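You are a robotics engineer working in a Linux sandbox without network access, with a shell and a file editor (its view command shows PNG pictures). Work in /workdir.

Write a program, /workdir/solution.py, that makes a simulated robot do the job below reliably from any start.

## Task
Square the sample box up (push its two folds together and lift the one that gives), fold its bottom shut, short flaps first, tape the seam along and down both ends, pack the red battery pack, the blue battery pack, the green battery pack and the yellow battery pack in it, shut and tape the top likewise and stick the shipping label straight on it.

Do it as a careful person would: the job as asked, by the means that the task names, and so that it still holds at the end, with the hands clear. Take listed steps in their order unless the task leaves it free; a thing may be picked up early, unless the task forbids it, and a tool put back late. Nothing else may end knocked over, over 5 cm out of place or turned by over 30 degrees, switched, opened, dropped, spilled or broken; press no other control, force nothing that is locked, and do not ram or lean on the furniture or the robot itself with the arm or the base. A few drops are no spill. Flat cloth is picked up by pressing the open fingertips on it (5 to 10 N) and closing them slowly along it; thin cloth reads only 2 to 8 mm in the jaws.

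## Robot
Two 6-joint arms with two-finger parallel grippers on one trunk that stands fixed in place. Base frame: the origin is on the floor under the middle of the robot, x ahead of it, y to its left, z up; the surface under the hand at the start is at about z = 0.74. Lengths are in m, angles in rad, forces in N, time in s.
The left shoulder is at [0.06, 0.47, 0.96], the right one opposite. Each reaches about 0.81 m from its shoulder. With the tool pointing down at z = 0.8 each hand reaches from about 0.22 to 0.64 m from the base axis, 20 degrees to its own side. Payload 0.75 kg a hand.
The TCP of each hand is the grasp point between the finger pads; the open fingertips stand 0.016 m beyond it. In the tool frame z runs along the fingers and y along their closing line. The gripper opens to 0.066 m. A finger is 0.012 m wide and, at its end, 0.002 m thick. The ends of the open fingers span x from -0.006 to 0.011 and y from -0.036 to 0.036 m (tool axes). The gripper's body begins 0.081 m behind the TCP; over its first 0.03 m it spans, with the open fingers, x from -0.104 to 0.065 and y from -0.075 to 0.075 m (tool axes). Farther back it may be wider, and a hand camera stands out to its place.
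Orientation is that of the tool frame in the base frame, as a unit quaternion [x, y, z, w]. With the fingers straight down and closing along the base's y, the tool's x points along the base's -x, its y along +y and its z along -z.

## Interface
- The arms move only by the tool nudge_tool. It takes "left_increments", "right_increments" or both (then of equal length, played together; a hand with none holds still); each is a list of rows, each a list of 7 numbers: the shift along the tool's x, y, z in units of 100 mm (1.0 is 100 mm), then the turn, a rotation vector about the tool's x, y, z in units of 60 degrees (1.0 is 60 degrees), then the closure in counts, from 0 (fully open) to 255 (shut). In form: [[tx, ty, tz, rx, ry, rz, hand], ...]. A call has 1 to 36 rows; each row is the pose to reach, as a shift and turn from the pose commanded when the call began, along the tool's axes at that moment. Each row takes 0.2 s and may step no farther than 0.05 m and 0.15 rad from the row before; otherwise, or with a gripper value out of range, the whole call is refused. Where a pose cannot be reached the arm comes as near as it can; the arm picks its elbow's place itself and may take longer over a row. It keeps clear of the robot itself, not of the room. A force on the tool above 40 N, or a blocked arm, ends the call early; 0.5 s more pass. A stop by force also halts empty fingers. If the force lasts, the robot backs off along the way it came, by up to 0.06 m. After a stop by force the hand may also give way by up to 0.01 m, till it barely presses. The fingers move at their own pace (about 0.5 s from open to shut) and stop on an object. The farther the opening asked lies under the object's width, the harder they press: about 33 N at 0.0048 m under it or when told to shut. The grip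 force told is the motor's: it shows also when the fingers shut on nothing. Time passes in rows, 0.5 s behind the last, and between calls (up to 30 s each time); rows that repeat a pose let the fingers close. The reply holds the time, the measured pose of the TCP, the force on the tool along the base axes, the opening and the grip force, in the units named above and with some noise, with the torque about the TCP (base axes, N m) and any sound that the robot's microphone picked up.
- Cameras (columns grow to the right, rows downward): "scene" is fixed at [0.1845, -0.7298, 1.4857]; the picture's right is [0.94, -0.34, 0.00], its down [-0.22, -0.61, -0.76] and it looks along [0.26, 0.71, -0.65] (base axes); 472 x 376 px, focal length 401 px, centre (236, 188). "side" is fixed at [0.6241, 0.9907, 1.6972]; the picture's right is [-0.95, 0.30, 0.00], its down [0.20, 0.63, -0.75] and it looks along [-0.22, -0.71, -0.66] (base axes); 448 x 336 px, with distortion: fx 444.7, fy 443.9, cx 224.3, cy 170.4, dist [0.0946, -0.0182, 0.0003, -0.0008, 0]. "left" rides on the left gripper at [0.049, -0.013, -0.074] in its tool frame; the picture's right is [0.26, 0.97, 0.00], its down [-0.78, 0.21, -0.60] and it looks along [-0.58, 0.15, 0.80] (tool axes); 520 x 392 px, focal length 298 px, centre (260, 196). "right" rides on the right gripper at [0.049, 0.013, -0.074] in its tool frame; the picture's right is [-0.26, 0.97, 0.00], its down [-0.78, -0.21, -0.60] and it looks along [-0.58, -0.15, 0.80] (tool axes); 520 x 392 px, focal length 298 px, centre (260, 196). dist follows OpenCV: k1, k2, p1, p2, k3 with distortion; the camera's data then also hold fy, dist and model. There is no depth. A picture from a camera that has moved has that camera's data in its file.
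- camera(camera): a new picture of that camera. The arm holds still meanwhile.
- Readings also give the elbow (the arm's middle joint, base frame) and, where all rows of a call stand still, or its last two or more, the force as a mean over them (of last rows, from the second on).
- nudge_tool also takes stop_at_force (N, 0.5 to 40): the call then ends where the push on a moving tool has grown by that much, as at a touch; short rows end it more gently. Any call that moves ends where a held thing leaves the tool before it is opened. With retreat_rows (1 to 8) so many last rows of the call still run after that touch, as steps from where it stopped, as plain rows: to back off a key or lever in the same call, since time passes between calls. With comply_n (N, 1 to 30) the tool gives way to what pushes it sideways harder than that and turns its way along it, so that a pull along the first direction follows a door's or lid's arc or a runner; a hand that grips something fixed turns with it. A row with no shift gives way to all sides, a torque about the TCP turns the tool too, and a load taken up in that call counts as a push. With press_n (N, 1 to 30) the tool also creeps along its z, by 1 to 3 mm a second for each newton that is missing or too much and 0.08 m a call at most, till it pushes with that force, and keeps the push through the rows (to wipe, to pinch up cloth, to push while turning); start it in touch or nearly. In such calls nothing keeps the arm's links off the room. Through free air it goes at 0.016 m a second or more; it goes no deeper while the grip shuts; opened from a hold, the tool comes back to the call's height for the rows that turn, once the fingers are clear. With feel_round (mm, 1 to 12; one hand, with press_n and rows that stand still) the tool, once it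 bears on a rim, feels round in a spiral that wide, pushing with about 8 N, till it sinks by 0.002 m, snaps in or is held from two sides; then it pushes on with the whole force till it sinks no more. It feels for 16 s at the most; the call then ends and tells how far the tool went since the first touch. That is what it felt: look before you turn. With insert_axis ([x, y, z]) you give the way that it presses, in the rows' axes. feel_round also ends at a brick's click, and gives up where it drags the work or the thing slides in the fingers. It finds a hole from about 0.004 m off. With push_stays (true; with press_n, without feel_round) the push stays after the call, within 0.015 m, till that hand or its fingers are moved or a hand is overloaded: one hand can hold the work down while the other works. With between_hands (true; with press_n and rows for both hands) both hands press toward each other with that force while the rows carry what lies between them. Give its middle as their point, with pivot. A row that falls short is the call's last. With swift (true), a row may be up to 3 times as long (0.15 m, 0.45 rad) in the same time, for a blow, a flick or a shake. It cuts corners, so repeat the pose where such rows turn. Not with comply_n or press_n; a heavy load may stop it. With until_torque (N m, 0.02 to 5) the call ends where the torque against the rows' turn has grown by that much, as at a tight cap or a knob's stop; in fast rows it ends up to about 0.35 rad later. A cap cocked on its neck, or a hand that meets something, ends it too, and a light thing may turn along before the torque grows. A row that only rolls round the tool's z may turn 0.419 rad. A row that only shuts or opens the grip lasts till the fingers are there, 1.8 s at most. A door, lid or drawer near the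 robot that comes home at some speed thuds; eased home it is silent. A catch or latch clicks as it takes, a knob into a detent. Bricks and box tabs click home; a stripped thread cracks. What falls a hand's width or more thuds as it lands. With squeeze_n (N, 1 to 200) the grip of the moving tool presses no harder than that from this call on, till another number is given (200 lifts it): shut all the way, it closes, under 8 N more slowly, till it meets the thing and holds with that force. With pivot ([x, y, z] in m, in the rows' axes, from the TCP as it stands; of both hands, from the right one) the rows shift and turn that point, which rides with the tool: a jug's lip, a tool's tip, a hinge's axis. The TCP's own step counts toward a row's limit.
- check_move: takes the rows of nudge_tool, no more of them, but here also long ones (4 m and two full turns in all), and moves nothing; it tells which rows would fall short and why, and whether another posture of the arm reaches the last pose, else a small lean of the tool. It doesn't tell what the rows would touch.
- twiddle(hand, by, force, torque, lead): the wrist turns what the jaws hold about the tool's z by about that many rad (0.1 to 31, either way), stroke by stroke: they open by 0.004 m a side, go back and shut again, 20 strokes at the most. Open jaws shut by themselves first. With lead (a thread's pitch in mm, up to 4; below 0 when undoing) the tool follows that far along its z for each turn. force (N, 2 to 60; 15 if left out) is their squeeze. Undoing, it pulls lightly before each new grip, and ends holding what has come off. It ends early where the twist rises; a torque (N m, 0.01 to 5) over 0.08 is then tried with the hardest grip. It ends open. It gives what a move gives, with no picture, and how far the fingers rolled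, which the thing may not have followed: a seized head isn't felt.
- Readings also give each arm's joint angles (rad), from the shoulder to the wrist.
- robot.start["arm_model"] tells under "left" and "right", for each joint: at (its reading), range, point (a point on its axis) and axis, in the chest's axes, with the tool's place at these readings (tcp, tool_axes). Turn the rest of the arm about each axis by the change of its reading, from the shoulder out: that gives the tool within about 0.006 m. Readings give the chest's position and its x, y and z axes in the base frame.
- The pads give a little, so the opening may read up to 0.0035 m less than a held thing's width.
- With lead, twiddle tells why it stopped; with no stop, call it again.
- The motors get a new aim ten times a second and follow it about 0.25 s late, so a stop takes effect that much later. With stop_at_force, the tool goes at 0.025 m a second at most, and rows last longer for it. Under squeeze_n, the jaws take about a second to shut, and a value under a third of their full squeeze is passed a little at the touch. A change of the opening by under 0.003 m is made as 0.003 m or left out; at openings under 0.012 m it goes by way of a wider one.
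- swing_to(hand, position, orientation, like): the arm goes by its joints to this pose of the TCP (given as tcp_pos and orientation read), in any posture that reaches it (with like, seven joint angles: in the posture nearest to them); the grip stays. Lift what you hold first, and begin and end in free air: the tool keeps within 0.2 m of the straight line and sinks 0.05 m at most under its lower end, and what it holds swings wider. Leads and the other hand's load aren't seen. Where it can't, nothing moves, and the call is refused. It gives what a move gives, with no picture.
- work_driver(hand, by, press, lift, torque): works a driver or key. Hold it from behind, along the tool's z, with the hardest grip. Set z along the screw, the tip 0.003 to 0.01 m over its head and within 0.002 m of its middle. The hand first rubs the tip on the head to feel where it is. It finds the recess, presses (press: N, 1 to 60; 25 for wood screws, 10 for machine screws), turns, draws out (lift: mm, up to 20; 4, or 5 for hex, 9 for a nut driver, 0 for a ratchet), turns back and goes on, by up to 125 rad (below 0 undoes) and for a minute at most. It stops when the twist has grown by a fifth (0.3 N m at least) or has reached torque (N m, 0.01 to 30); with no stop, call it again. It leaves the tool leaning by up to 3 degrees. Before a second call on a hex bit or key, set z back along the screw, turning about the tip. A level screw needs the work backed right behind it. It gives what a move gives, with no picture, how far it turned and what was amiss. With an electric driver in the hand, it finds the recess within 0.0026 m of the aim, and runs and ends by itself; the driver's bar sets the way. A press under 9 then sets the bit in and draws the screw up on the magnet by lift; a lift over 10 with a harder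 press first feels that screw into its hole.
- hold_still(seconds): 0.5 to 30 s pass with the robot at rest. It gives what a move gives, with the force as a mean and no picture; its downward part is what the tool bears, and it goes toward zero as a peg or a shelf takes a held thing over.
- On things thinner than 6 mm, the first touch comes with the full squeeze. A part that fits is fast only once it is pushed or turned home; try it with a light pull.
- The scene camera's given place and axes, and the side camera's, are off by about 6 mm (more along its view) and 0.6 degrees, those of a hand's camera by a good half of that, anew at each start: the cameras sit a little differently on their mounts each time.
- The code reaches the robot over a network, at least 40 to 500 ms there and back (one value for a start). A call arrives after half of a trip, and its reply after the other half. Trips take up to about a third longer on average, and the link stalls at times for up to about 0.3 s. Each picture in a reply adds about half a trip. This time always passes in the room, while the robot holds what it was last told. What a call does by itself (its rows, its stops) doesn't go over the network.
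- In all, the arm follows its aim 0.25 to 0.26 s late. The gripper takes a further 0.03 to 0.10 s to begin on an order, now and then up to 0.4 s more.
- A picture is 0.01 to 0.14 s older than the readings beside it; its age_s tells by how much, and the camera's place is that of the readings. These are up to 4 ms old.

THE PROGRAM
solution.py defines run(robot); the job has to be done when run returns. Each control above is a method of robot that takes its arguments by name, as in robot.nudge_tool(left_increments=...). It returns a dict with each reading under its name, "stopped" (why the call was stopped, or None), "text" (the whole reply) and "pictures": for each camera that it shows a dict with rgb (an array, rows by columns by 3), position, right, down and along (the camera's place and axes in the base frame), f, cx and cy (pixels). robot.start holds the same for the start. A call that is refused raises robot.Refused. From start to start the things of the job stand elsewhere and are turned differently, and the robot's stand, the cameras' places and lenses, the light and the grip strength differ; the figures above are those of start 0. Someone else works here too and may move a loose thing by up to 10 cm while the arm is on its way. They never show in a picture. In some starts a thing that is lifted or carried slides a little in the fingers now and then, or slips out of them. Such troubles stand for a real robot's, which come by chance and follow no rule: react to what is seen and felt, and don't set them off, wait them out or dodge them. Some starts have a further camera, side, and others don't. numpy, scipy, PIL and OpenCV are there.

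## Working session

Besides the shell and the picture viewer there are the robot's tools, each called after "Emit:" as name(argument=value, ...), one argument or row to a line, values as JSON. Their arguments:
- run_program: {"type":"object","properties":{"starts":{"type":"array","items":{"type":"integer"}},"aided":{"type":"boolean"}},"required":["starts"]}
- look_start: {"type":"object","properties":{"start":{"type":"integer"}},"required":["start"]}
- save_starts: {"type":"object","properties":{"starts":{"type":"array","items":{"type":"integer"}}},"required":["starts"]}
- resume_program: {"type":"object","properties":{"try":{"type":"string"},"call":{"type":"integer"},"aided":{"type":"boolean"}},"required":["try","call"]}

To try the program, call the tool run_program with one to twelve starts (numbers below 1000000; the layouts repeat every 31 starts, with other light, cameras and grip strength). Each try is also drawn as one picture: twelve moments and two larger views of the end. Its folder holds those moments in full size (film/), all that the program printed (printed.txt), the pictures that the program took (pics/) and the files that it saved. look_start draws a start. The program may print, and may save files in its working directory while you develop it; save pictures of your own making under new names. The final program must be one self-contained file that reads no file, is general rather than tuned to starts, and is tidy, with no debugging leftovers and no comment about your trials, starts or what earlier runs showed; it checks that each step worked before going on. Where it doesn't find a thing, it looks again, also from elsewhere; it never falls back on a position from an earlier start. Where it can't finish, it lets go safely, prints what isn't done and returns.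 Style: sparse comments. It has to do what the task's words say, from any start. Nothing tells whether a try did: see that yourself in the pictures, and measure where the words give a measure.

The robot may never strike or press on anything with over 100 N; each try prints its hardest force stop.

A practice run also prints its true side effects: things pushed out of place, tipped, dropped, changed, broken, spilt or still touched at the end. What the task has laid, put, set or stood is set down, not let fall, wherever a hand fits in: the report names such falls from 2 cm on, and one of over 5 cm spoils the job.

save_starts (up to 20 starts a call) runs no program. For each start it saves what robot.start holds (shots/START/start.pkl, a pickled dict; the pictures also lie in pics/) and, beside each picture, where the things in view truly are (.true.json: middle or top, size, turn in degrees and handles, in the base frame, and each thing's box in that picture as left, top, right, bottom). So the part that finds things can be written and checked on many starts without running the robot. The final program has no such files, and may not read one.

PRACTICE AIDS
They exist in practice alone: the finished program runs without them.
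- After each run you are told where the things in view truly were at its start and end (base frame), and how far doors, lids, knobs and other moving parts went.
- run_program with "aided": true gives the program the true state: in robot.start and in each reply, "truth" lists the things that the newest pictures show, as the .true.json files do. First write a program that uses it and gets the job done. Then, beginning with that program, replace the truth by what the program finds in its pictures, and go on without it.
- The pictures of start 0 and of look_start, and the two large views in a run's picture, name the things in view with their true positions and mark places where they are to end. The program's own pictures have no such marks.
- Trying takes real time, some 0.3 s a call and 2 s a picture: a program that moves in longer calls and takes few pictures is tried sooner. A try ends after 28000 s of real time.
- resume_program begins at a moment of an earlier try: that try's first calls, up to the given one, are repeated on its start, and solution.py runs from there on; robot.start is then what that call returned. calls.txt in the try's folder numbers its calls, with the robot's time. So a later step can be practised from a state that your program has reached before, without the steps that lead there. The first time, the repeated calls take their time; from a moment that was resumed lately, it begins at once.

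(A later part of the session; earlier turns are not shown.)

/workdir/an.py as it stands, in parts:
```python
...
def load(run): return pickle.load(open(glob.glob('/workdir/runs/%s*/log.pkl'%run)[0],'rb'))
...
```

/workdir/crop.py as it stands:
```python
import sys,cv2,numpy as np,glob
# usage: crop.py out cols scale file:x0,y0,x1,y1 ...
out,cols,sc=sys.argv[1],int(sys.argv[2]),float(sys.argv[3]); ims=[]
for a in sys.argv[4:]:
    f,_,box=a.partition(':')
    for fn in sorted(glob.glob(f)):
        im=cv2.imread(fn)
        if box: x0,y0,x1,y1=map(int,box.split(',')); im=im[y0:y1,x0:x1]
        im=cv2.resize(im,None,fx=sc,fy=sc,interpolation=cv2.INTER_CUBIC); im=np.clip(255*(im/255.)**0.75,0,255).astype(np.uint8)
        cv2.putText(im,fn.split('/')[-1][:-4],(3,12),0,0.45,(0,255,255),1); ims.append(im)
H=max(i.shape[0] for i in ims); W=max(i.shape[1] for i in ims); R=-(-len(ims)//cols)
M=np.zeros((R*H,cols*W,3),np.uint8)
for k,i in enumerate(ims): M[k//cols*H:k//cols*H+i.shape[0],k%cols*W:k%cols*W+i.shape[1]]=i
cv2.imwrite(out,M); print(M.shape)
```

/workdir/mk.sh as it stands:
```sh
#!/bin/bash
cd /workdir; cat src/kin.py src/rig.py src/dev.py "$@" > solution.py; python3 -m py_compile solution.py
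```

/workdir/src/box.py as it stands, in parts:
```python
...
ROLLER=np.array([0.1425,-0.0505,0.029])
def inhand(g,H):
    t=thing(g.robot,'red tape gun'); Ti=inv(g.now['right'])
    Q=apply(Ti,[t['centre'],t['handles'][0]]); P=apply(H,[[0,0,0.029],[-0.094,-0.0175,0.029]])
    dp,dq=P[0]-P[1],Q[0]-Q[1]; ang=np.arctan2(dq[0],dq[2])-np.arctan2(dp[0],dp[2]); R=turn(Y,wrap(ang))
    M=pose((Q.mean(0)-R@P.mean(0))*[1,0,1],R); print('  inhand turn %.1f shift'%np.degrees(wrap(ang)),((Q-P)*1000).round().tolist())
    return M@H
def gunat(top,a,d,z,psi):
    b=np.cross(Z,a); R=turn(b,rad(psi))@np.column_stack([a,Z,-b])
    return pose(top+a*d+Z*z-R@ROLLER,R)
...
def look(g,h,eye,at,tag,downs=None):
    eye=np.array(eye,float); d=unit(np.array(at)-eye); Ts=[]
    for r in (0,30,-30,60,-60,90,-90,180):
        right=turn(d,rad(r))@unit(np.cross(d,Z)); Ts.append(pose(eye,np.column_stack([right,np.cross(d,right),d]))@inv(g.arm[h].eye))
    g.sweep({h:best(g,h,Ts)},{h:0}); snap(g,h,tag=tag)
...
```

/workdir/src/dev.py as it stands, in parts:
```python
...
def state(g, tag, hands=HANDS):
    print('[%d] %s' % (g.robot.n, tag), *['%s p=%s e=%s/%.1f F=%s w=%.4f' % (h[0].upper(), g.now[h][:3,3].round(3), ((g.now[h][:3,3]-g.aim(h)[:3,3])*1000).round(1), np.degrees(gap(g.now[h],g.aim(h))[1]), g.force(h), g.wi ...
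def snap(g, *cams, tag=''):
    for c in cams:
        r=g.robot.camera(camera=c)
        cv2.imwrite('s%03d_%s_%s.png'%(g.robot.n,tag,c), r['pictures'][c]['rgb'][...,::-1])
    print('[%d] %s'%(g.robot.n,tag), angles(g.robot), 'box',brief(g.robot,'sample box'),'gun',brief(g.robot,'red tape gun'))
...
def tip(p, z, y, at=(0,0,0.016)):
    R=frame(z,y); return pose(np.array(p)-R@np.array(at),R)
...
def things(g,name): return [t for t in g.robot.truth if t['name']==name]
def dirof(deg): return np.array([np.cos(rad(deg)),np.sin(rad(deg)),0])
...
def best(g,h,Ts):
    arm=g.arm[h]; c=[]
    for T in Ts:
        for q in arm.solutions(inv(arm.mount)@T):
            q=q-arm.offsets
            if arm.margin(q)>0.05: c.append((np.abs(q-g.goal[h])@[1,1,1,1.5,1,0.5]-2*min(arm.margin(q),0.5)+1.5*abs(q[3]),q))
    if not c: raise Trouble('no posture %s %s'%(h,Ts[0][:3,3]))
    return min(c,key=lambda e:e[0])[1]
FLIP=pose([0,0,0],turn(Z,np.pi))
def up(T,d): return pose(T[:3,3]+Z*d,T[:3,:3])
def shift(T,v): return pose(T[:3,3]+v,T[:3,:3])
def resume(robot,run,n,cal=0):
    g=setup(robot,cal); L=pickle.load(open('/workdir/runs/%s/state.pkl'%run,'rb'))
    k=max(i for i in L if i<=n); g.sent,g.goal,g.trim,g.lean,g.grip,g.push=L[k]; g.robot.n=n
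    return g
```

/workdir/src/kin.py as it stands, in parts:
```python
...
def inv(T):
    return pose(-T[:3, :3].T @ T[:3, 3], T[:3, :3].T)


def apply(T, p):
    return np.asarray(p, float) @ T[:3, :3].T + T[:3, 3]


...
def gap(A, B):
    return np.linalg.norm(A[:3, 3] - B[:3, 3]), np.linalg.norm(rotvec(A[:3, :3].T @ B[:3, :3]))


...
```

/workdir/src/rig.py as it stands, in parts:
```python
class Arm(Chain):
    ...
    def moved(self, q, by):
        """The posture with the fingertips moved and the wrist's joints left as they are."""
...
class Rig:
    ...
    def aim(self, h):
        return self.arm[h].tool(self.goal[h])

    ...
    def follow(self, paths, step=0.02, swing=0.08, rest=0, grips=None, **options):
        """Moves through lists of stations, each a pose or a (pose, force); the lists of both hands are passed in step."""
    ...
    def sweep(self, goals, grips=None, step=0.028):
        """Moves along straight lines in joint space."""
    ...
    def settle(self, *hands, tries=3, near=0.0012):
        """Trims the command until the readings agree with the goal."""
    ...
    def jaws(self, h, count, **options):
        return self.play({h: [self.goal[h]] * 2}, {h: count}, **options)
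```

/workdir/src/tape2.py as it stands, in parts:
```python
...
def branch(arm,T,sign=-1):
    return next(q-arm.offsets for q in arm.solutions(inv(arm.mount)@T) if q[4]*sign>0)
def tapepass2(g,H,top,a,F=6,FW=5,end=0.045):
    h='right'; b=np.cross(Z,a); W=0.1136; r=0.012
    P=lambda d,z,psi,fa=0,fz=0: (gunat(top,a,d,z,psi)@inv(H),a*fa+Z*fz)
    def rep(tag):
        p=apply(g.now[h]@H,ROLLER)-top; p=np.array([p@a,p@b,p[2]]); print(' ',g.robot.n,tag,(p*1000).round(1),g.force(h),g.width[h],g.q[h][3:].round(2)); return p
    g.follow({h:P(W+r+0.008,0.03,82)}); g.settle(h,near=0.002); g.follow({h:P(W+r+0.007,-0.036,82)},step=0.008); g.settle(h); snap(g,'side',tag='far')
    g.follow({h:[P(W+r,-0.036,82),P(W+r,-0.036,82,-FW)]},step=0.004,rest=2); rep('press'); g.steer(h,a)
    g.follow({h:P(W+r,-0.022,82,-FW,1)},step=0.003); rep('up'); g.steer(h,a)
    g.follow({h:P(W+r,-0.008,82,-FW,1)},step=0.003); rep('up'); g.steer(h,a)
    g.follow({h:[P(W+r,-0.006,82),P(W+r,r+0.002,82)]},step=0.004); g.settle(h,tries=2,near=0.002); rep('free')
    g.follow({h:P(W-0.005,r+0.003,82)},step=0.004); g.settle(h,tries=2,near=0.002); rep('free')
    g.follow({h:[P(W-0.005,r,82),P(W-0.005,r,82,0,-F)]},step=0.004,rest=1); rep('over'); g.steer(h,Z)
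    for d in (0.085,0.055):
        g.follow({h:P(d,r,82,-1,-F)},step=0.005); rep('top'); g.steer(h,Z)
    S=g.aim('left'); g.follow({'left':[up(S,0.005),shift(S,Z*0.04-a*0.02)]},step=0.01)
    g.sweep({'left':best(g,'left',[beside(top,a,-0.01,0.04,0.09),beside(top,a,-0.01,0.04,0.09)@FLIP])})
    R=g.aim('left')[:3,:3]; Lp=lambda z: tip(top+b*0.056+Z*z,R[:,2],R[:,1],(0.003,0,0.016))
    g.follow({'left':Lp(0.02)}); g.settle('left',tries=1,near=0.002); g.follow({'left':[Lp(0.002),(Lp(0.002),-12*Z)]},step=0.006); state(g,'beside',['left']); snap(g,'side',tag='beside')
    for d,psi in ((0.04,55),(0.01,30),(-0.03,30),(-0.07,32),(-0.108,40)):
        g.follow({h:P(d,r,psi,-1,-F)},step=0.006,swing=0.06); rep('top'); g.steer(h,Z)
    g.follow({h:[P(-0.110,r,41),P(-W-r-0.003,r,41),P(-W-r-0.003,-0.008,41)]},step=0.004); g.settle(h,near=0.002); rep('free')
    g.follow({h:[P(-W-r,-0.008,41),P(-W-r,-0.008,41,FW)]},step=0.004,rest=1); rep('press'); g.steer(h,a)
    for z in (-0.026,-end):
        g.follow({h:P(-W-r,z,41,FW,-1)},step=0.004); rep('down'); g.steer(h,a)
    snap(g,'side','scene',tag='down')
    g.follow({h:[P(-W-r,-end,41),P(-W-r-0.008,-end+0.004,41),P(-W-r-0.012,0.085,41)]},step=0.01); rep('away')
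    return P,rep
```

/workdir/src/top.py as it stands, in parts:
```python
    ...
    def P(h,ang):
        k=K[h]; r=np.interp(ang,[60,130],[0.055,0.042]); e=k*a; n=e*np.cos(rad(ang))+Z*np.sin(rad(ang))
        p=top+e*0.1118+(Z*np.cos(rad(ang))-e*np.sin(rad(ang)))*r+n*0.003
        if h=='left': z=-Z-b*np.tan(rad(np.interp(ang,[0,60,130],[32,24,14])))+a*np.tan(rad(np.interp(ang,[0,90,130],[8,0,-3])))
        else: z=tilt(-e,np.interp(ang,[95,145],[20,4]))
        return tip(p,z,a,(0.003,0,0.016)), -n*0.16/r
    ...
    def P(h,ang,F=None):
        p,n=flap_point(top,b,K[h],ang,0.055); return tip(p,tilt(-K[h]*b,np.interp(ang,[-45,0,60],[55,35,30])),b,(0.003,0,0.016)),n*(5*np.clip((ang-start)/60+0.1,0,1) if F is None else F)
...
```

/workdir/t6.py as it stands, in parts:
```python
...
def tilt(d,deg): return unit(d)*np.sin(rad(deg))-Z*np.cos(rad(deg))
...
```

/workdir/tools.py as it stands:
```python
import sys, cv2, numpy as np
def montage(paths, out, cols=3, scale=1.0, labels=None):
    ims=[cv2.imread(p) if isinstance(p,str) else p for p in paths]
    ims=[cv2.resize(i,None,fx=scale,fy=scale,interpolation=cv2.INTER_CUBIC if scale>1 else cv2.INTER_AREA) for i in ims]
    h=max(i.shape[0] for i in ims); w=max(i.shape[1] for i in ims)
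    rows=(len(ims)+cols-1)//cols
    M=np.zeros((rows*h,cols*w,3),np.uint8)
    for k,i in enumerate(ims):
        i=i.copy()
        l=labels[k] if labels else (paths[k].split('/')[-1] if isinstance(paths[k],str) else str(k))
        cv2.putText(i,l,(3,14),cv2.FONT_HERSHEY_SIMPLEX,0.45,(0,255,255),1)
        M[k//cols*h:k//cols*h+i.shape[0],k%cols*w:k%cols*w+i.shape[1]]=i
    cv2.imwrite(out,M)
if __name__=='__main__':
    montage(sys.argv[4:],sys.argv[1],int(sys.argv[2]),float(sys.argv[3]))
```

View /workdir/v/a.png

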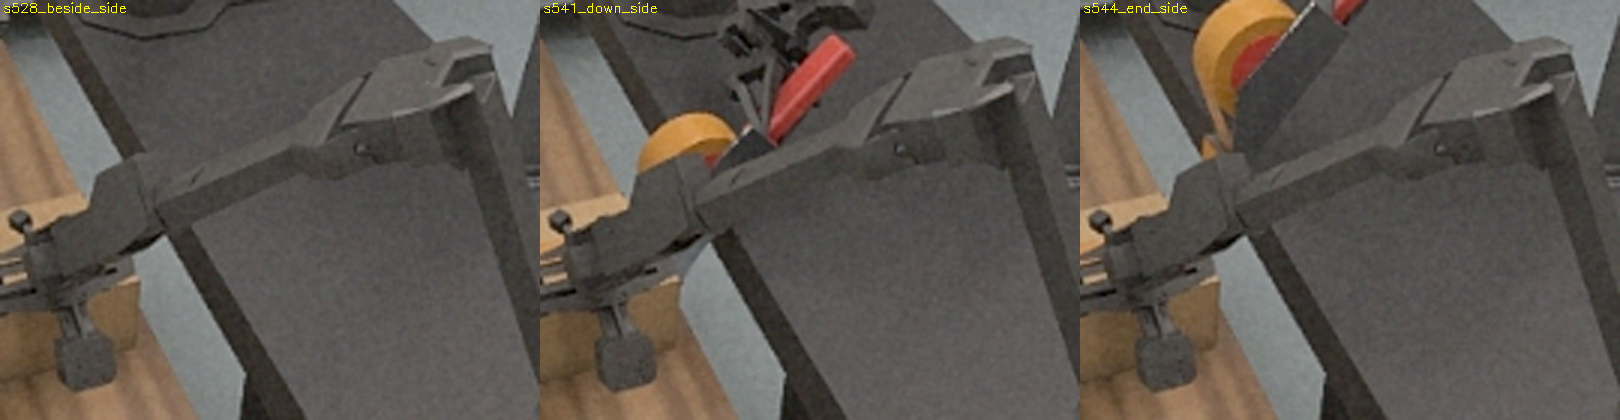

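```bash
cd /workdir; sed -e 's/,41/,35/g; s/(-0.108,40)/(-0.108,35)/; s/FW=5/FW=6/' src/tape2.py > src/tape3.py
cat > src/e33.py <<'E'
def main(robot):
    g=resume(robot,'038_start0',501); h='right'; arm=g.arm[h]; H,top,a,q=pickle.load(open('/workdir/runs/038_start0/tape.pkl','rb')); b=np.cross(Z,a)
    arm.centre=apply(H,[0.02,0,0.025]); arm.load=4.0; P=lambda d,z,psi: gunat(top,a,d,z,psi)@inv(H); arm.point=apply(H,ROLLER); g.arm['left'].point=np.array([-0.003,0,0.016])
    g.follow({h:P(0.14,0.07,80)}); state(g,'there',[h])
    tapepass2(g,H,top,a); snap(g,'side',tag='end'); inhand(g,H)
    g.follow({'left':[up(g.aim('left'),0.01),shift(g.aim('left'),[0,0.12,0.1])]})
    g.follow({h:[shift(P(-0.03,0.1,30),-b*0.1)]}); g.sweep({h:branch(arm,shift(P(0.14,0.09,55),-b*0.2))})
    q=arm.moved(q,np.array([-0.003,0,0.002]))
    g.sweep({h:arm.moved(q,Z*0.16)}); g.sweep({h:arm.moved(q,Z*0.015)},step=0.015); g.settle(h); g.sweep({h:q},step=0.005); arm.load=0; arm.point=0.016*Z; state(g,'put',[h]); g.jaws(h,60); g.sweep({h:arm.moved(q,np.array([-0.02,0,0.06]))}); g.sweep({h:arm.moved(q,np.array([-0.04,0,0.2]))})
    look(g,'left',[0.14,0.03,0.96],[0.26,-0.02,0.80],'near'); look(g,'left',[0.36,0.1,1.06],[0.37,-0.01,0.83],'top'); look(g,'left',[0.58,0.13,0.95],[0.48,0,0.80],'far')
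    look(g,'left',[0.5,0.2,1.0],[0.6,0.2,0.815],'label');  look(g,'left',[0.42,0.26,0.86],[0.56,0.2,0.815],'label2'); snap(g,'side','scene',tag='end')
E
./mk.sh src/box.py src/tape.py src/over.py src/top.py src/tape3.py src/e33.py
```

```text
(no output)
```

Emit:
resume_program(
  try="038_start0",
  call=501,
  aided=true,
)

```text
start 0: the program ran to its end; ended at 1180 s after 69 calls; force stops 0; side effects: none; picture: runs/040_start0/film.png
truly, at the start (base frame, m): sample box middle [0.406, -0.097, 0.742], turned -71.0 degrees; battery pack middle [0.334, 0.134, 0.75], turned 167.0 degrees; sample box inside top [0.368, -0.11, 0.818], turned -71.0 degrees; battery pack middle [0.301, 0.311, 0.75], turned -67.0 degrees; battery pack middle [0.473, 0.112, 0.75], turned 18.0 degrees; battery pack middle [0.46, 0.237, 0.75], turned 10.0 degrees; shipping label middle [0.607, 0.198, 0.815], turned -85.0 degrees; sample box left bottom flap middle [0.319, -0.09, 0.748], turned to 0.0 degrees (shut 90.0, open 0.0); sample box front bottom flap middle [0.327, -0.124, 0.742], turned to 0.0 degrees (shut 90.0, open 0.0); sample box left wall middle [0.395, -0.064, 0.748], turned to 2.0 degrees (shut 90.0, open 0.0); sample box left top flap middle [0.47, -0.038, 0.748], turned to 0.0 degrees (shut 90.0, open 0.0); clipboard middle [0.5, 0.375, 0.746], turned -88.0 degrees; sample box back bottom flap middle [0.375, -0.266, 0.751], turned to 0.0 degrees (shut 90.0, open 0.0); sample box front top flap middle [0.485, -0.07, 0.742], turned to 0.0 degrees (shut 90.0, open 0.0); sample box back wall middle [0.454, -0.239, 0.751], turned to 178.0 degrees (shut 90.0, open 0.0); label feeder middle [0.633, 0.2, 0.777], turned -85.0 degrees
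truly, at the end (base frame, m): sample box middle [0.377, -0.089, 0.787], turned -176.0 degrees; shipping label middle [0.607, 0.198, 0.815], turned -85.0 degrees; label feeder middle [0.633, 0.2, 0.777], turned -85.0 degrees; clipboard middle [0.5, 0.375, 0.746], turned -88.0 degrees; sample box back wall middle [0.366, 0.065, 0.787], turned to 90.1 degrees (shut 90.0, open 0.0); red tape gun middle [0.444, -0.443, 0.769], turned 8.0 degrees; sample box left wall middle [0.483, -0.004, 0.787], turned to 89.9 degrees (shut 90.0, open 0.0); sample box back top flap middle [0.369, 0.027, 0.833], turned to 90.3 degrees (shut 90.0, open 0.0); spare tape roll middle [0.36, -0.635, 0.764], turned 90.0 degrees; sample box front top flap middle [0.374, -0.05, 0.833], turned to 90.2 degrees (shut 90.0, open 0.0); sample box right top flap middle [0.298, -0.017, 0.829], turned to 90.0 degrees (shut 90.0, open 0.0); spare tape roll middle [0.54, -0.64, 0.764], turned 90.0 degrees; papers tray middle [0.82, 0.27, 0.76], turned -90.0 degrees; sample box right wall middle [0.26, -0.019, 0.787], turned to 89.9 degrees (shut 90.0, open 0.0)
truly, parts that move: sample box left bottom flap turns from 90 (shut) to 0 (open) degrees: 0 at the start, 0 to 89.7 on the way, 89.7 at the end; sample box front bottom flap turns from 90 (shut) to 0 (open) degrees: 0 at the start, 0 to 90 on the way, 90 at the end; sample box left wall turns from 90 (shut) to 0 (open) degrees: 2 at the start, 2 to 89.9 on the way, 89.9 at the end; sample box left top flap turns from 90 (shut) to 0 (open) degrees: 0 at the start, 0 to 90 on the way, 90 at the end; sample box back bottom flap turns from 90 (shut) to 0 (open) degrees: 0 at the start, 0 to 0 on the way, 0 at the end; sample box front top flap turns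 from 90 (shut) to 0 (open) degrees: 0 at the start, -40.4 to 90.3 on the way, 90.2 at the end; sample box back wall turns from 90 (shut) to 0 (open) degrees: 178 at the start, 90.1 to 178 on the way, 90.1 at the end; sample box back top flap turns from 90 (shut) to 0 (open) degrees: -41.3 at the start, -41.3 to 90.3 on the way, 90.3 at the end
 beside L p=[0.368 0.055 0.849] e=[ 1.2 -1.4  1.9]/0.5 F=[ 0.1  1.  13.7] w=0.0660
[529] beside btf=90 bw=90 fbf=90 ftf=90 lbf=90 ltf=90 lw=90 rbf=90 rtf=90 rw=90 box ([0.377, -0.089, 0.787], -176.0, 90) gun ([0.451, -0.005, 0.994], 19.0, 92)
  530 top [37.6 -0.4 10.5] [2.3 3.  1. ] 0.0218 [-1.41 -0.38  0.52]
   [531] heard: rip, rip
  531 top [11.1 -4.2  9.2] [ 0.7 -0.3  3.4] 0.0218 [ 0.02 -0.64 -1.15]
   [532] heard: rip
  532 top [-29.6  -1.    9.3] [1.  2.4 0.4] 0.0218 [ 0.21 -0.68 -1.28]
   [533] heard: rip
  533 top [-70.4  -1.7   9.6] [1.  2.6 0.4] 0.0218 [ 0.4  -0.66 -1.37]
   [534] heard: rip
  534 top [-106.    -0.9    9.8] [ 0.9  1.1 -0.4] 0.0218 [ 0.55 -0.65 -1.43]
  538 free [-129.    -3.5  -13.9] [-1.   0.5 -4.5] 0.0218 [ 0.62 -0.73 -1.43]
   [539] heard: rip
  539 press [-119.7   -6.   -10.7] [-6.6  1.  -4.9] 0.0223 [ 0.61 -0.73 -1.44]
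   [540] heard: rip
  540 down [-116.1   -0.8  -20.8] [-4.8  0.9 -2.3] 0.0228 [ 0.54 -0.77 -1.35]
   [541] heard: rip, snap, rip
  541 down [-116.3   -1.2  -43.3] [-5.7 -0.1 -1.2] 0.0228 [ 0.48 -0.83 -1.29]
[543] down btf=90 bw=90 fbf=90 ftf=90 lbf=90 ltf=90 lw=90 rbf=90 rtf=90 rw=90 box ([0.377, -0.089, 0.787], -176.0, 90) gun ([0.169, -0.028, 0.91], 4.0, 92)
   [544] heard: rip, snap
  544 away [-131.2    2.2   85.5] [ 0.7  0.1 -6.8] 0.0228 [ 1.02 -0.5  -1.89]
[545] end btf=90 bw=90 fbf=90 ftf=90 lbf=90 ltf=90 lw=90 rbf=90 rtf=90 rw=90 box ([0.377, -0.089, 0.787], -176.0, 90) gun ([0.155, -0.028, 1.04], 4.0, 93)
  inhand turn 0.9 shift [[3.0, 3.0, -1.0], [2.0, -4.0, 0.0]]
[554] put R p=[ 0.402 -0.469  0.763] e=[0.4 0.8 1.9]/0.7 F=[-1.9 -0.1  1.5] w=0.0218
[559] near btf=90 bw=90 fbf=90 ftf=90 lbf=90 ltf=90 lw=90 rtf=90 rw=90 box ([0.377, -0.089, 0.787], -176.0, 90) gun ([0.444, -0.443, 0.769], 8.0, 0)
[562] top btf=90 bw=90 fbf=90 ftf=90 lbf=90 ltf=90 lw=90 rtf=90 rw=90 box ([0.377, -0.089, 0.787], -176.0, 90) gun ([0.444, -0.443, 0.769], 8.0, 0)
[564] far btf=90 bw=90 fbf=90 ftf=90 lbf=90 ltf=90 lw=90 rtf=90 rw=90 box ([0.377, -0.089, 0.787], -176.0, 90) gun ([0.444, -0.443, 0.769], 8.0, 0)
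[566] label btf=90 bw=90 ftf=90 lbf=90 ltf=90 lw=90 rtf=90 box ([0.377, -0.089, 0.787], -176.0, 90) gun ([0.444, -0.443, 0.769], 8.0, 0)
[568] label2 btf=90 bw=90 fbf=90 ftf=90 lbf=90 ltf=90 lw=90 rtf=90 box ([0.377, -0.089, 0.787], -176.0, 90) gun ([0.444, -0.443, 0.769], 8.0, 0)
[570] end btf=90 bw=90 fbf=90 ftf=90 lbf=90 ltf=90 lw=90 rtf=90 box ([0.377, -0.089, 0.787], -176.0, 90) gun ([0.444, -0.443, 0.769], 8.0, 0)
```

```bash
cd /workdir; python3 tools.py v/a.png 3 1 runs/040_start0/s559* runs/040_start0/s562* runs/040_start0/s564* runs/040_start0/s566* runs/040_start0/s568* runs/040_start0/s570*
```

```text
(no output)
```

View /workdir/v/a.png

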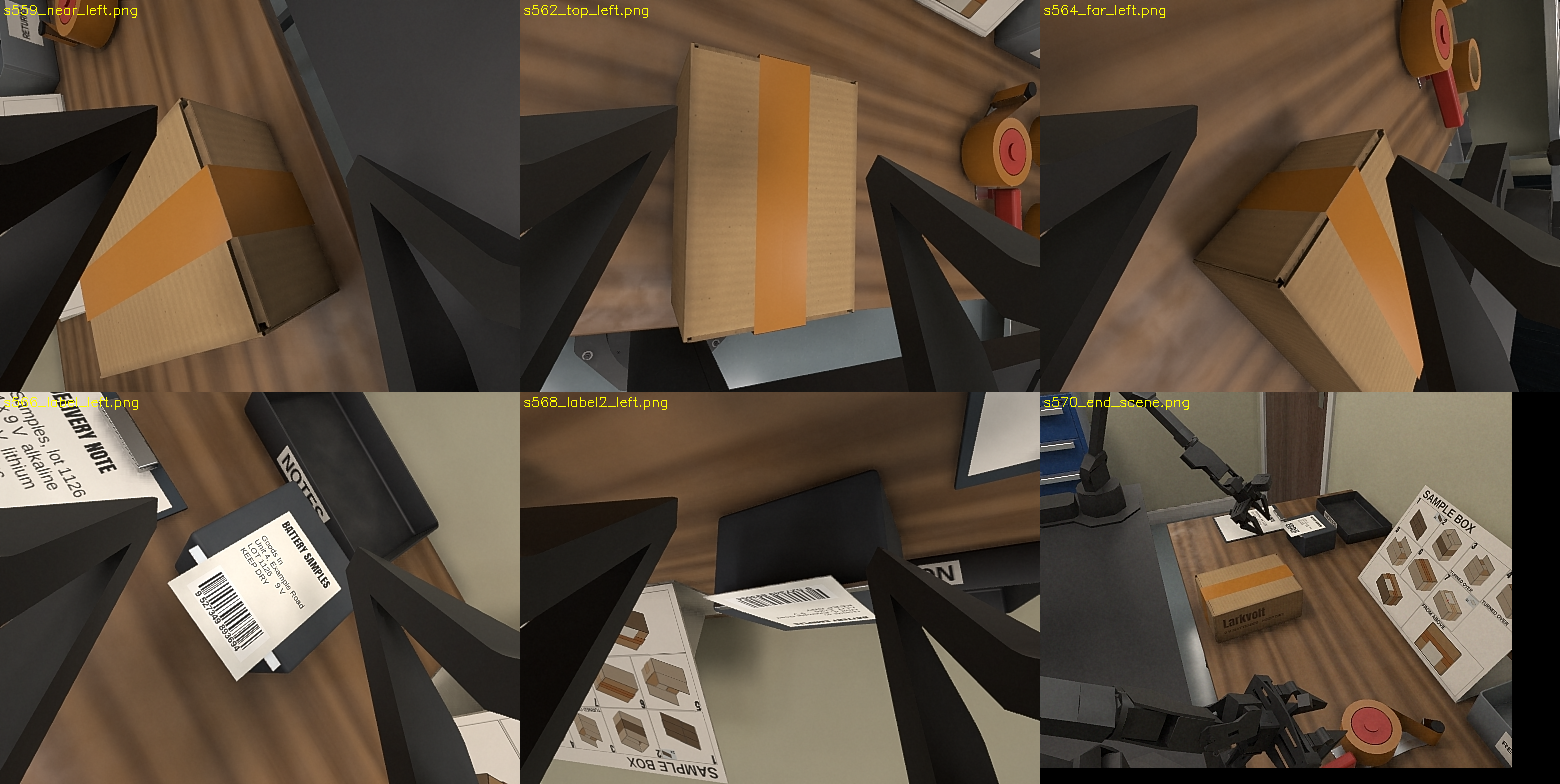

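```bash
cd /workdir; python3 -c "
import cv2
im=cv2.imread('runs/040_start0/film.png'); print(im.shape)
h=im.shape[0]; cv2.imwrite('v/a.png',im[int(h*0.58):])
"; cat shots/0/pics/*side*.true.json | python3 -c "
import json,sys
d=json.load(sys.stdin)
d=d if isinstance(d,list) else d.get('things',d)
for t in d:
    if 'label' in t['name'] or 'goal' in str(t): print(t)
"
```

```text
(1000, 1280, 3)
{'name': 'shipping label', 'centre': [0.607, 0.198, 0.815], 'size': [0.076, 0.114, 0.0], 'yaw': -85.0, 'tilt': 0, 'foot_top_z': [0.814, 0.816], 'box': [112, 212, 162, 245]}
{'name': 'label feeder', 'centre': [0.633, 0.2, 0.777], 'size': [0.12, 0.118, 0.075], 'yaw': -85.0, 'tilt': 0, 'foot_top_z': [0.74, 0.815], 'box': [99, 210, 154, 273]}
```

View /workdir/v/a.png

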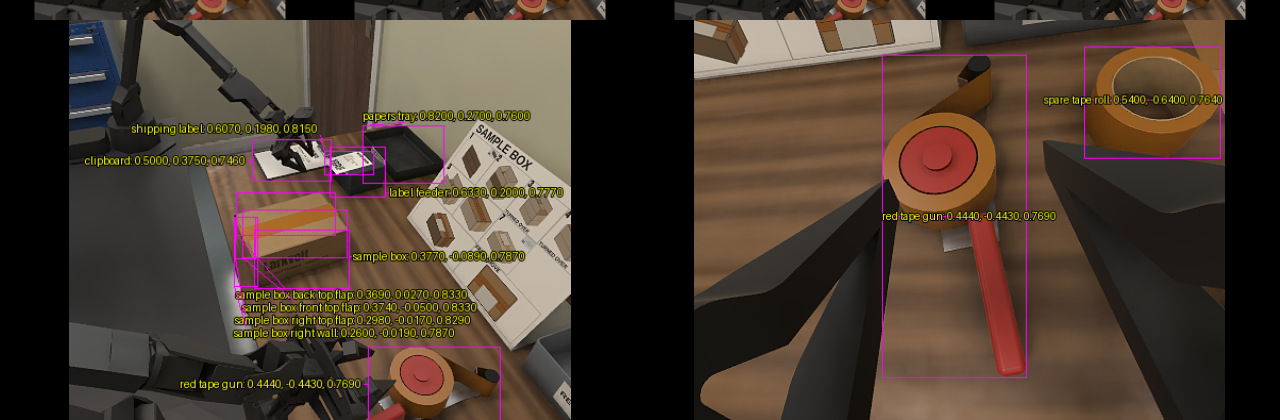

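```bash
cd /workdir; cat > src/e34.py <<'E'
def lab(g): print('   label',[{k:v for k,v in t.items() if k not in('name','box')} for t in things(g,'shipping label')])
def main(robot):
    g=resume(robot,'040_start0',570); h='left'; arm=g.arm[h]; arm.point=0.016*Z
    u=dirof(5); e=np.array([0.607,0.198,0.815])-0.057*u
    T=tip(e+u*0.010,tilt(u,65),Z,(0.003,0,0.016)); Ts=[T,tip(e+u*0.010,tilt(u,65),-Z,(0.003,0,0.016))]
    q=best(g,h,[shift(t,-u*0.04+Z*0.06) for t in Ts]); print(q); g.sweep({h:q},{h:130}); T=min(Ts,key=lambda t:gap(t,g.aim(h))[1])
    g.follow({h:shift(T,-u*0.03)}); g.settle(h); snap(g,h,tag='pre'); g.follow({h:T},step=0.008); g.settle(h); g.jaws(h,255); state(g,'pinch',[h]); snap(g,'side','scene',tag='pinch'); lab(g)
    for d,z in ((0.015,0.01),(0.04,0.03),(0.08,0.05),(0.12,0.09)):
        g.follow({h:shift(T,-u*d+Z*z)},step=0.008); state(g,'pull',[h]); snap(g,'side',tag='pull'); lab(g)
    snap(g,h,'scene',tag='held')
E
./mk.sh src/box.py src/tape.py src/e34.py
```

```text
(no output)
```

Emit:
resume_program(
  try="040_start0",
  call=570,
  aided=true,
)

```text
start 0: the program ran to its end; ended at 1209 s after 21 calls; force stops 0; side effects: order label is still touched; picture: runs/041_start0/film.png
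truly, at the start (base frame, m): sample box middle [0.406, -0.097, 0.742], turned -71.0 degrees; battery pack middle [0.334, 0.134, 0.75], turned 167.0 degrees; sample box inside top [0.368, -0.11, 0.818], turned -71.0 degrees; battery pack middle [0.301, 0.311, 0.75], turned -67.0 degrees; battery pack middle [0.473, 0.112, 0.75], turned 18.0 degrees; battery pack middle [0.46, 0.237, 0.75], turned 10.0 degrees; shipping label middle [0.607, 0.198, 0.815], turned -85.0 degrees; sample box left bottom flap middle [0.319, -0.09, 0.748], turned to 0.0 degrees (shut 90.0, open 0.0); sample box front bottom flap middle [0.327, -0.124, 0.742], turned to 0.0 degrees (shut 90.0, open 0.0); sample box left wall middle [0.395, -0.064, 0.748], turned to 2.0 degrees (shut 90.0, open 0.0); sample box left top flap middle [0.47, -0.038, 0.748], turned to 0.0 degrees (shut 90.0, open 0.0); clipboard middle [0.5, 0.375, 0.746], turned -88.0 degrees; sample box back bottom flap middle [0.375, -0.266, 0.751], turned to 0.0 degrees (shut 90.0, open 0.0); sample box front top flap middle [0.485, -0.07, 0.742], turned to 0.0 degrees (shut 90.0, open 0.0); sample box back wall middle [0.454, -0.239, 0.751], turned to 178.0 degrees (shut 90.0, open 0.0); label feeder middle [0.633, 0.2, 0.777], turned -85.0 degrees
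truly, at the end (base frame, m): sample box middle [0.377, -0.089, 0.787], turned -176.0 degrees; shipping label middle [0.475, 0.186, 0.877], turned -85.0 degrees; sample box back wall middle [0.366, 0.065, 0.787], turned to 90.1 degrees (shut 90.0, open 0.0); sample box back top flap middle [0.369, 0.027, 0.833], turned to 90.3 degrees (shut 90.0, open 0.0); sample box left top flap middle [0.445, -0.007, 0.829], turned to 90.0 degrees (shut 90.0, open 0.0); red tape gun middle [0.444, -0.445, 0.769], turned 8.0 degrees; sample box left wall middle [0.483, -0.004, 0.787], turned to 89.9 degrees (shut 90.0, open 0.0); sample box right top flap middle [0.298, -0.017, 0.829], turned to 90.0 degrees (shut 90.0, open 0.0); sample box front top flap middle [0.374, -0.05, 0.833], turned to 90.2 degrees (shut 90.0, open 0.0); spare tape roll middle [0.36, -0.635, 0.764], turned 90.0 degrees; label feeder middle [0.633, 0.2, 0.777], turned -85.0 degrees; clipboard middle [0.5, 0.375, 0.746], turned -88.0 degrees; sample box right wall middle [0.26, -0.019, 0.787], turned to 89.9 degrees (shut 90.0, open 0.0); spare tape roll middle [0.54, -0.64, 0.764], turned 90.0 degrees; papers tray middle [0.82, 0.27, 0.76], turned -90.0 degrees
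truly, parts that move: sample box left bottom flap turns from 90 (shut) to 0 (open) degrees: 0 at the start, 0 to 0 on the way, 0 at the end; sample box front bottom flap turns from 90 (shut) to 0 (open) degrees: 0 at the start, 0 to 0 on the way, 0 at the end; sample box left wall turns from 90 (shut) to 0 (open) degrees: 2 at the start, 2 to 89.9 on the way, 89.9 at the end; sample box left top flap turns from 90 (shut) to 0 (open) degrees: 0 at the start, 0 to 90 on the way, 90 at the end; sample box back bottom flap turns from 90 (shut) to 0 (open) degrees: 0 at the start, 0 to 0 on the way, 0 at the end; sample box front top flap turns from 90 (shut) to 0 (open) degrees: 0 at the start, 0 to 90.3 on the way, 90.2 at the end; sample box back wall turns from 90 (shut) to 0 (open) degrees: 178 at the start, 90.1 to 178 on the way, 90.1 at the end; sample box right top flap turns from 90 (shut) to 0 (open) degrees: 90 at the start, 90 to 90 on the way, 90 at the end
[ 0.8697  0.5279  1.8844 -1.7824  0.8431  0.7739]
[574] pre btf=90 bw=90 ftf=90 ltf=90 lw=90 rtf=90 rw=90 box ([0.377, -0.089, 0.787], -176.0, 90) gun ([0.444, -0.445, 0.769], 8.0, 0)
[579] pinch L p=[0.548 0.19  0.83 ] e=[2.3 0.8 8.6]/1.4 F=[-8.7  5.2 11. ] w=0.0000
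[581] pinch btf=90 bw=90 ftf=90 ltf=90 lw=90 rtf=90 rw=90 box ([0.377, -0.089, 0.787], -176.0, 90) gun ([0.444, -0.445, 0.769], 8.0, 0)
   label [{'centre': [0.608, 0.198, 0.822], 'size': [0.076, 0.114, 0.0], 'yaw': -84.0, 'tilt': 0, 'foot_top_z': [0.815, 0.83]}]
[582] pull L p=[0.531 0.191 0.833] e=[0.3 2.7 1.4]/0.4 F=[ 2.2 -0.8 -1.7] w=0.0000
[583] pull btf=90 bw=90 ftf=90 ltf=90 lw=90 rtf=90 rw=90 box ([0.377, -0.089, 0.787], -176.0, 90) gun ([0.444, -0.445, 0.769], 8.0, 0)
   label [{'centre': [0.59, 0.197, 0.823], 'size': [0.076, 0.114, 0.0], 'yaw': -85.0, 'tilt': 0, 'foot_top_z': [0.815, 0.831]}]
[584] pull L p=[0.505 0.187 0.852] e=[-1.6  1.3  0.3]/0.4 F=[ 2.3 -1.5 -2.9] w=0.0000
[585] pull btf=90 bw=90 ftf=90 ltf=90 lw=90 rtf=90 rw=90 box ([0.377, -0.089, 0.787], -176.0, 90) gun ([0.444, -0.445, 0.769], 8.0, 0)
   label [{'centre': [0.563, 0.194, 0.833], 'size': [0.076, 0.114, 0.0], 'yaw': -85.0, 'tilt': 18, 'foot_top_z': [0.815, 0.851]}]
[586] pull L p=[0.466 0.184 0.873] e=[-0.6  1.8  1.1]/0.5 F=[ 0.2 -1.9 -2.3] w=0.0000
[587] pull btf=90 bw=90 ftf=90 ltf=90 lw=90 rtf=90 rw=90 box ([0.377, -0.089, 0.787], -176.0, 90) gun ([0.444, -0.445, 0.769], 8.0, 0)
   label [{'centre': [0.516, 0.191, 0.839], 'size': [0.076, 0.114, 0.0], 'yaw': -85.0, 'tilt': 39, 'foot_top_z': [0.806, 0.872]}]
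[588] pull L p=[0.425 0.18  0.911] e=[-1.9  0.7 -0.7]/0.6 F=[ 1.3 -1.9 -2.6] w=0.0000
[589] pull btf=90 bw=90 ftf=90 ltf=90 lw=90 rtf=90 rw=90 box ([0.377, -0.089, 0.787], -176.0, 90) gun ([0.444, -0.445, 0.769], 8.0, 0)
   label [{'centre': [0.475, 0.186, 0.877], 'size': [0.076, 0.114, 0.0], 'yaw': -85.0, 'tilt': 39, 'foot_top_z': [0.843, 0.91]}]
[591] held btf=90 bw=90 ftf=90 ltf=90 lw=90 rtf=90 rw=90 box ([0.377, -0.089, 0.787], -176.0, 90) gun ([0.444, -0.445, 0.769], 8.0, 0)
```

```bash
cd /workdir; R=runs/041_start0; python3 crop.py v/a.png 4 1 "$R/s574*:60,0,460,392" "$R/s590*:60,0,460,392" ; python3 crop.py v/b.png 4 2.5 "$R/s580*:90,150,250,306" "$R/s589*:90,130,250,286"; python3 -c "
import cv2,numpy as np
a=cv2.imread('v/a.png')[:390,:800];b=cv2.imread('v/b.png')[:390,:800]; cv2.imwrite('v/a.png',np.hstack([a,b]))"
```

```text
(392, 1600, 3)
(390, 1600, 3)
```

View /workdir/v/a.png

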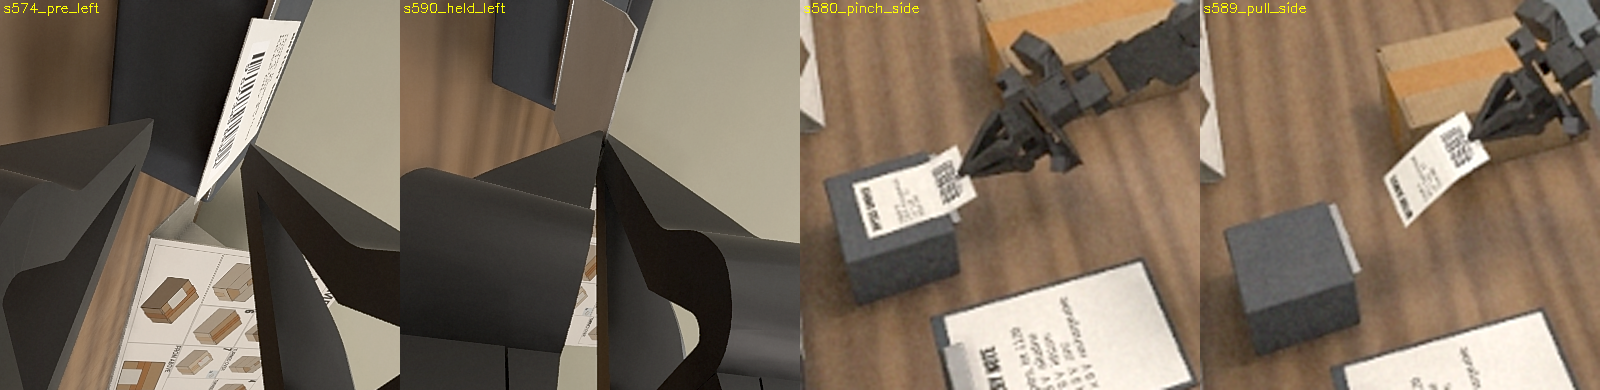

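```bash
cd /workdir; cat > src/e35.py <<'E'
def lab(g): print('   label',[list(t.values())[1:6] for t in things(g,'shipping label')])
def main(robot):
    g=resume(robot,'041_start0',591); h='left'; arm=g.arm[h]; arm.point=0.016*Z
    H,top,a,q=pickle.load(open('/workdir/runs/038_start0/tape.pkl','rb')); b=np.cross(Z,a); sg=np.sign(g.aim(h)[2,1]); c=top+b*0.030; print(top,a,sg)
    P=lambda d,z,t=62: tip(c+a*d+Z*z,tilt(a,t),sg*Z,(0.003,0,0.016))
    g.follow({h:[up(g.aim(h),0.04),P(-0.031,0.11,65)]}); g.follow({h:P(-0.031,0.08,65)}); g.settle(h); print(g.q[h]); snap(g,'scene',tag='above'); lab(g)
    for d,z in ((-0.031,0.065),(-0.039,0.045),(-0.045,0.02),(-0.048,0.007)):
        g.follow({h:P(d,z,63)},step=0.005); state(g,'lay',[h]); snap(g,'side',tag='lay'); lab(g)
    r='right'; D=lambda d,z,y=0: tip(c+a*d+b*y+Z*z,tilt(b,15),a,(0.003,0,0.016))
    g.sweep({r:best(g,r,[D(0.035,0.06),D(0.035,0.06)@FLIP])},{r:255}); R=g.aim(r)[:3,:3]; D=lambda d,z,y=0: tip(c+a*d+b*y+Z*z,R[:,2],R[:,1],(0.003,0,0.016))
    for d in (0.04,0.0):
        g.follow({r:[D(d,0.01),D(d,0),(D(d,0),-7*Z)]},step=0.008,rest=1); state(g,'press',[r]); snap(g,'side',tag='press'); lab(g)
        if d: g.follow({r:[D(d,0),D(d,0.01)]})
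    g.jaws(h,215); snap(g,h,tag='open'); lab(g)
    for d,z in ((-0.06,0.007),(-0.08,0.012),(-0.11,0.04)):
        g.follow({h:P(d,z,63)},step=0.005); state(g,'out',[h]); snap(g,h,tag='out'); lab(g)
    g.follow({r:[D(0,0),D(0,0.01),D(0.03,0.1,-0.15)]}); snap(g,'side','scene',tag='end'); lab(g)
E
./mk.sh src/box.py src/tape.py src/e35.py
```

```text
(no output)
```

Emit:
resume_program(
  try="041_start0",
  call=591,
  aided=true,
)

```text
start 0: the program ran to its end; ended at 1263 s after 31 calls; force stops 0; side effects: none; picture: runs/042_start0/film.png
truly, at the start (base frame, m): sample box middle [0.406, -0.097, 0.742], turned -71.0 degrees; battery pack middle [0.334, 0.134, 0.75], turned 167.0 degrees; sample box inside top [0.368, -0.11, 0.818], turned -71.0 degrees; battery pack middle [0.301, 0.311, 0.75], turned -67.0 degrees; battery pack middle [0.473, 0.112, 0.75], turned 18.0 degrees; battery pack middle [0.46, 0.237, 0.75], turned 10.0 degrees; shipping label middle [0.607, 0.198, 0.815], turned -85.0 degrees; sample box left bottom flap middle [0.319, -0.09, 0.748], turned to 0.0 degrees (shut 90.0, open 0.0); sample box front bottom flap middle [0.327, -0.124, 0.742], turned to 0.0 degrees (shut 90.0, open 0.0); sample box left wall middle [0.395, -0.064, 0.748], turned to 2.0 degrees (shut 90.0, open 0.0); sample box left top flap middle [0.47, -0.038, 0.748], turned to 0.0 degrees (shut 90.0, open 0.0); clipboard middle [0.5, 0.375, 0.746], turned -88.0 degrees; sample box back bottom flap middle [0.375, -0.266, 0.751], turned to 0.0 degrees (shut 90.0, open 0.0); sample box front top flap middle [0.485, -0.07, 0.742], turned to 0.0 degrees (shut 90.0, open 0.0); sample box back wall middle [0.454, -0.239, 0.751], turned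 to 178.0 degrees (shut 90.0, open 0.0); label feeder middle [0.633, 0.2, 0.777], turned -85.0 degrees
truly, at the end (base frame, m): sample box middle [0.377, -0.089, 0.787], turned -176.0 degrees; shipping label middle [0.374, 0.015, 0.835], turned -86.0 degrees; sample box right top flap middle [0.298, -0.017, 0.829], turned to 90.0 degrees (shut 90.0, open 0.0); sample box right wall middle [0.26, -0.019, 0.787], turned to 89.8 degrees (shut 90.0, open 0.0); sample box back top flap middle [0.369, 0.027, 0.833], turned to 90.3 degrees (shut 90.0, open 0.0); sample box front top flap middle [0.374, -0.05, 0.833], turned to 90.1 degrees (shut 90.0, open 0.0); sample box back wall middle [0.366, 0.065, 0.787], turned to 90.2 degrees (shut 90.0, open 0.0); sample box left top flap middle [0.445, -0.007, 0.829], turned to 90.0 degrees (shut 90.0, open 0.0); sample box left wall middle [0.483, -0.004, 0.787], turned to 89.8 degrees (shut 90.0, open 0.0); red tape gun middle [0.444, -0.445, 0.769], turned 8.0 degrees; leaflet middle [0.787, -0.214, 0.873], turned -91.0 degrees; label feeder middle [0.633, 0.2, 0.777], turned -85.0 degrees
truly, parts that move: sample box left bottom flap turns from 90 (shut) to 0 (open) degrees: 0 at the start, 0 to 0 on the way, 0 at the end; sample box front bottom flap turns from 90 (shut) to 0 (open) degrees: 0 at the start, 0 to 0 on the way, 0 at the end; sample box left wall turns from 90 (shut) to 0 (open) degrees: 2 at the start, 2 to 89.9 on the way, 89.8 at the end; sample box left top flap turns from 90 (shut) to 0 (open) degrees: 0 at the start, 0 to 90 on the way, 90 at the end; sample box back bottom flap turns from 90 (shut) to 0 (open) degrees: 0 at the start, 0 to 0 on the way, 0 at the end; sample box front top flap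 turns from 90 (shut) to 0 (open) degrees: 0 at the start, 0 to 90.2 on the way, 90.1 at the end; sample box back wall turns from 90 (shut) to 0 (open) degrees: 178 at the start, 90.1 to 178 on the way, 90.2 at the end; sample box back top flap turns from 90 (shut) to 0 (open) degrees: 90.3 at the start, 90.2 to 90.3 on the way, 90.3 at the end
0) gun ([0.444, -0.445, 0.769], 8.0, 0)
   label [[[0.378, 0.017, 0.86], [0.076, 0.114, 0.0], -85.0, 27, [0.834, 0.885]]]
[602] lay L p=[0.317 0.01  0.865] e=[ 6.3 -0.7  2.9]/0.7 F=[ 0.2 -0.1  1.6] w=0.0000
[603] lay btf=90 bw=90 ftf=90 ltf=90 lw=90 rtf=90 rw=90 box ([0.377, -0.089, 0.787], -176.0, 90) gun ([0.444, -0.445, 0.769], 8.0, 0)
   label [[[0.376, 0.016, 0.848], [0.076, 0.114, 0.0], -86.0, 12, [0.835, 0.861]]]
[604] lay L p=[0.316 0.01  0.855] e=[ 8.1 -0.6  5.8]/0.9 F=[0.8 0.9 3.6] w=0.0000
[605] lay btf=90 bw=90 ftf=90 ltf=90 lw=90 rtf=90 rw=90 box ([0.377, -0.089, 0.787], -176.0, 90) gun ([0.444, -0.445, 0.769], 8.0, 0)
   label [[[0.376, 0.016, 0.843], [0.076, 0.114, 0.0], -86.0, 1, [0.835, 0.851]]]
[607] press R p=[0.407 0.02  0.85 ] e=[-2.3  0.7 -1. ]/0.4 F=[ 0.9  0.6 12.4] w=0.0000
[608] press btf=90 bw=90 ftf=90 ltf=90 lw=90 rtf=90 rw=90 box ([0.377, -0.089, 0.787], -176.0, 90) gun None
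   label [[[0.376, 0.016, 0.843], [0.076, 0.114, 0.0], -86.0, 0, [0.835, 0.851]]]
[610] press R p=[0.369 0.017 0.85 ] e=[-0.4  0.7 -0.6]/0.1 F=[ 1.8  1.4 11.4] w=0.0000
[611] press btf=90 bw=90 ftf=90 ltf=90 lw=90 rtf=90 rw=90 box ([0.377, -0.089, 0.787], -176.0, 90) gun None
   label [[[0.376, 0.016, 0.843], [0.076, 0.114, 0.0], -86.0, 0, [0.834, 0.851]]]
[613] open btf=90 bw=90 ftf=90 ltf=90 lw=90 rtf=90 rw=90 box ([0.377, -0.089, 0.787], -176.0, 90) gun None
   label [[[0.375, 0.016, 0.839], [0.076, 0.114, 0.0], -86.0, 0, [0.834, 0.844]]]
[614] out L p=[0.303 0.009 0.85 ] e=[ 7.3 -0.2  1.3]/0.6 F=[ 0.5 -0.6  0.5] w=0.0101
[615] out btf=90 bw=90 ftf=90 ltf=90 lw=90 rtf=90 rw=90 box ([0.377, -0.089, 0.787], -176.0, 90) gun None
   label [[[0.374, 0.015, 0.837], [0.076, 0.114, 0.0], -86.0, 0, [0.834, 0.839]]]
[616] out L p=[0.295 0.013 0.853] e=[19.   4.9 -0.3]/2.1 F=[ 5.8 -4.1 -5.1] w=0.0101
[617] out btf=90 bw=90 ftf=90 ltf=90 lw=90 rtf=90 rw=90 box ([0.377, -0.089, 0.787], -176.0, 90) gun None
   label [[[0.374, 0.015, 0.837], [0.076, 0.114, 0.0], -86.0, 0, [0.834, 0.839]]]
[618] out L p=[0.252 0.005 0.883] e=[ 5.5 -1.2  1.3]/0.7 F=[ 0.5  0.7 -2. ] w=0.0101
[619] out btf=90 bw=90 ftf=90 ltf=90 lw=90 rtf=90 rw=90 box ([0.377, -0.089, 0.787], -176.0, 90) gun None
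   label [[[0.374, 0.015, 0.836], [0.076, 0.114, 0.0], -86.0, 0, [0.834, 0.838]]]
[622] end btf=90 bw=90 ftf=90 ltf=90 lw=90 rtf=90 rw=90 box ([0.377, -0.089, 0.787], -176.0, 90) gun ([0.444, -0.445, 0.769], 8.0, 0)
   label [[[0.374, 0.015, 0.835], [0.076, 0.114, 0.0], -86.0, 0, [0.834, 0.836]]]
```

```bash
cd /workdir; R=runs/042_start0; python3 crop.py v/a.png 4 1 "$R/s613*:60,0,460,392" "$R/s617*:60,0,460,392"  "$R/s619*:60,0,460,392"; python3 crop.py v/b.png 4 2.8 "$R/s622*:160,140,300,280" ; python3 -c "
import cv2,numpy as np
a=cv2.imread('v/a.png')[:390,:1200];b=cv2.imread('v/b.png')[:390,:392]; cv2.imwrite('v/a.png',np.hstack([a,b]))"; grep -v "^\[.*btf" $R/printed.txt | head -12 | cut -c1-200
```

```text
(392, 1600, 3)
(392, 1568, 3)
[ 0.3718 -0.0125  0.8345] [0.9978 0.0662 0.    ] 1.0
[ 1.4167  0.6467  1.492  -1.3006  1.2663  0.5053]
   label [[[0.374, 0.016, 0.885], [0.076, 0.114, 0.0], -86.0, 39, [0.852, 0.918]]]
[598] lay L p=[0.327 0.013 0.906] e=[ 2.   1.2 -0.4]/0.6 F=[-0.4  2.8  0.7] w=0.0000
   label [[[0.377, 0.017, 0.869], [0.076, 0.114, 0.0], -86.0, 40, [0.834, 0.903]]]
[600] lay L p=[0.323 0.011 0.888] e=[5.8 0.5 1.5]/1.0 F=[-0.2  0.2 -0.1] w=0.0000
   label [[[0.378, 0.017, 0.86], [0.076, 0.114, 0.0], -85.0, 27, [0.834, 0.885]]]
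[602] lay L p=[0.317 0.01  0.865] e=[ 6.3 -0.7  2.9]/0.7 F=[ 0.2 -0.1  1.6] w=0.0000
   label [[[0.376, 0.016, 0.848], [0.076, 0.114, 0.0], -86.0, 12, [0.835, 0.861]]]
[604] lay L p=[0.316 0.01  0.855] e=[ 8.1 -0.6  5.8]/0.9 F=[0.8 0.9 3.6] w=0.0000
   label [[[0.376, 0.016, 0.843], [0.076, 0.114, 0.0], -86.0, 1, [0.835, 0.851]]]
[607] press R p=[0.407 0.02  0.85 ] e=[-2.3  0.7 -1. ]/0.4 F=[ 0.9  0.6 12.4] w=0.0000
```

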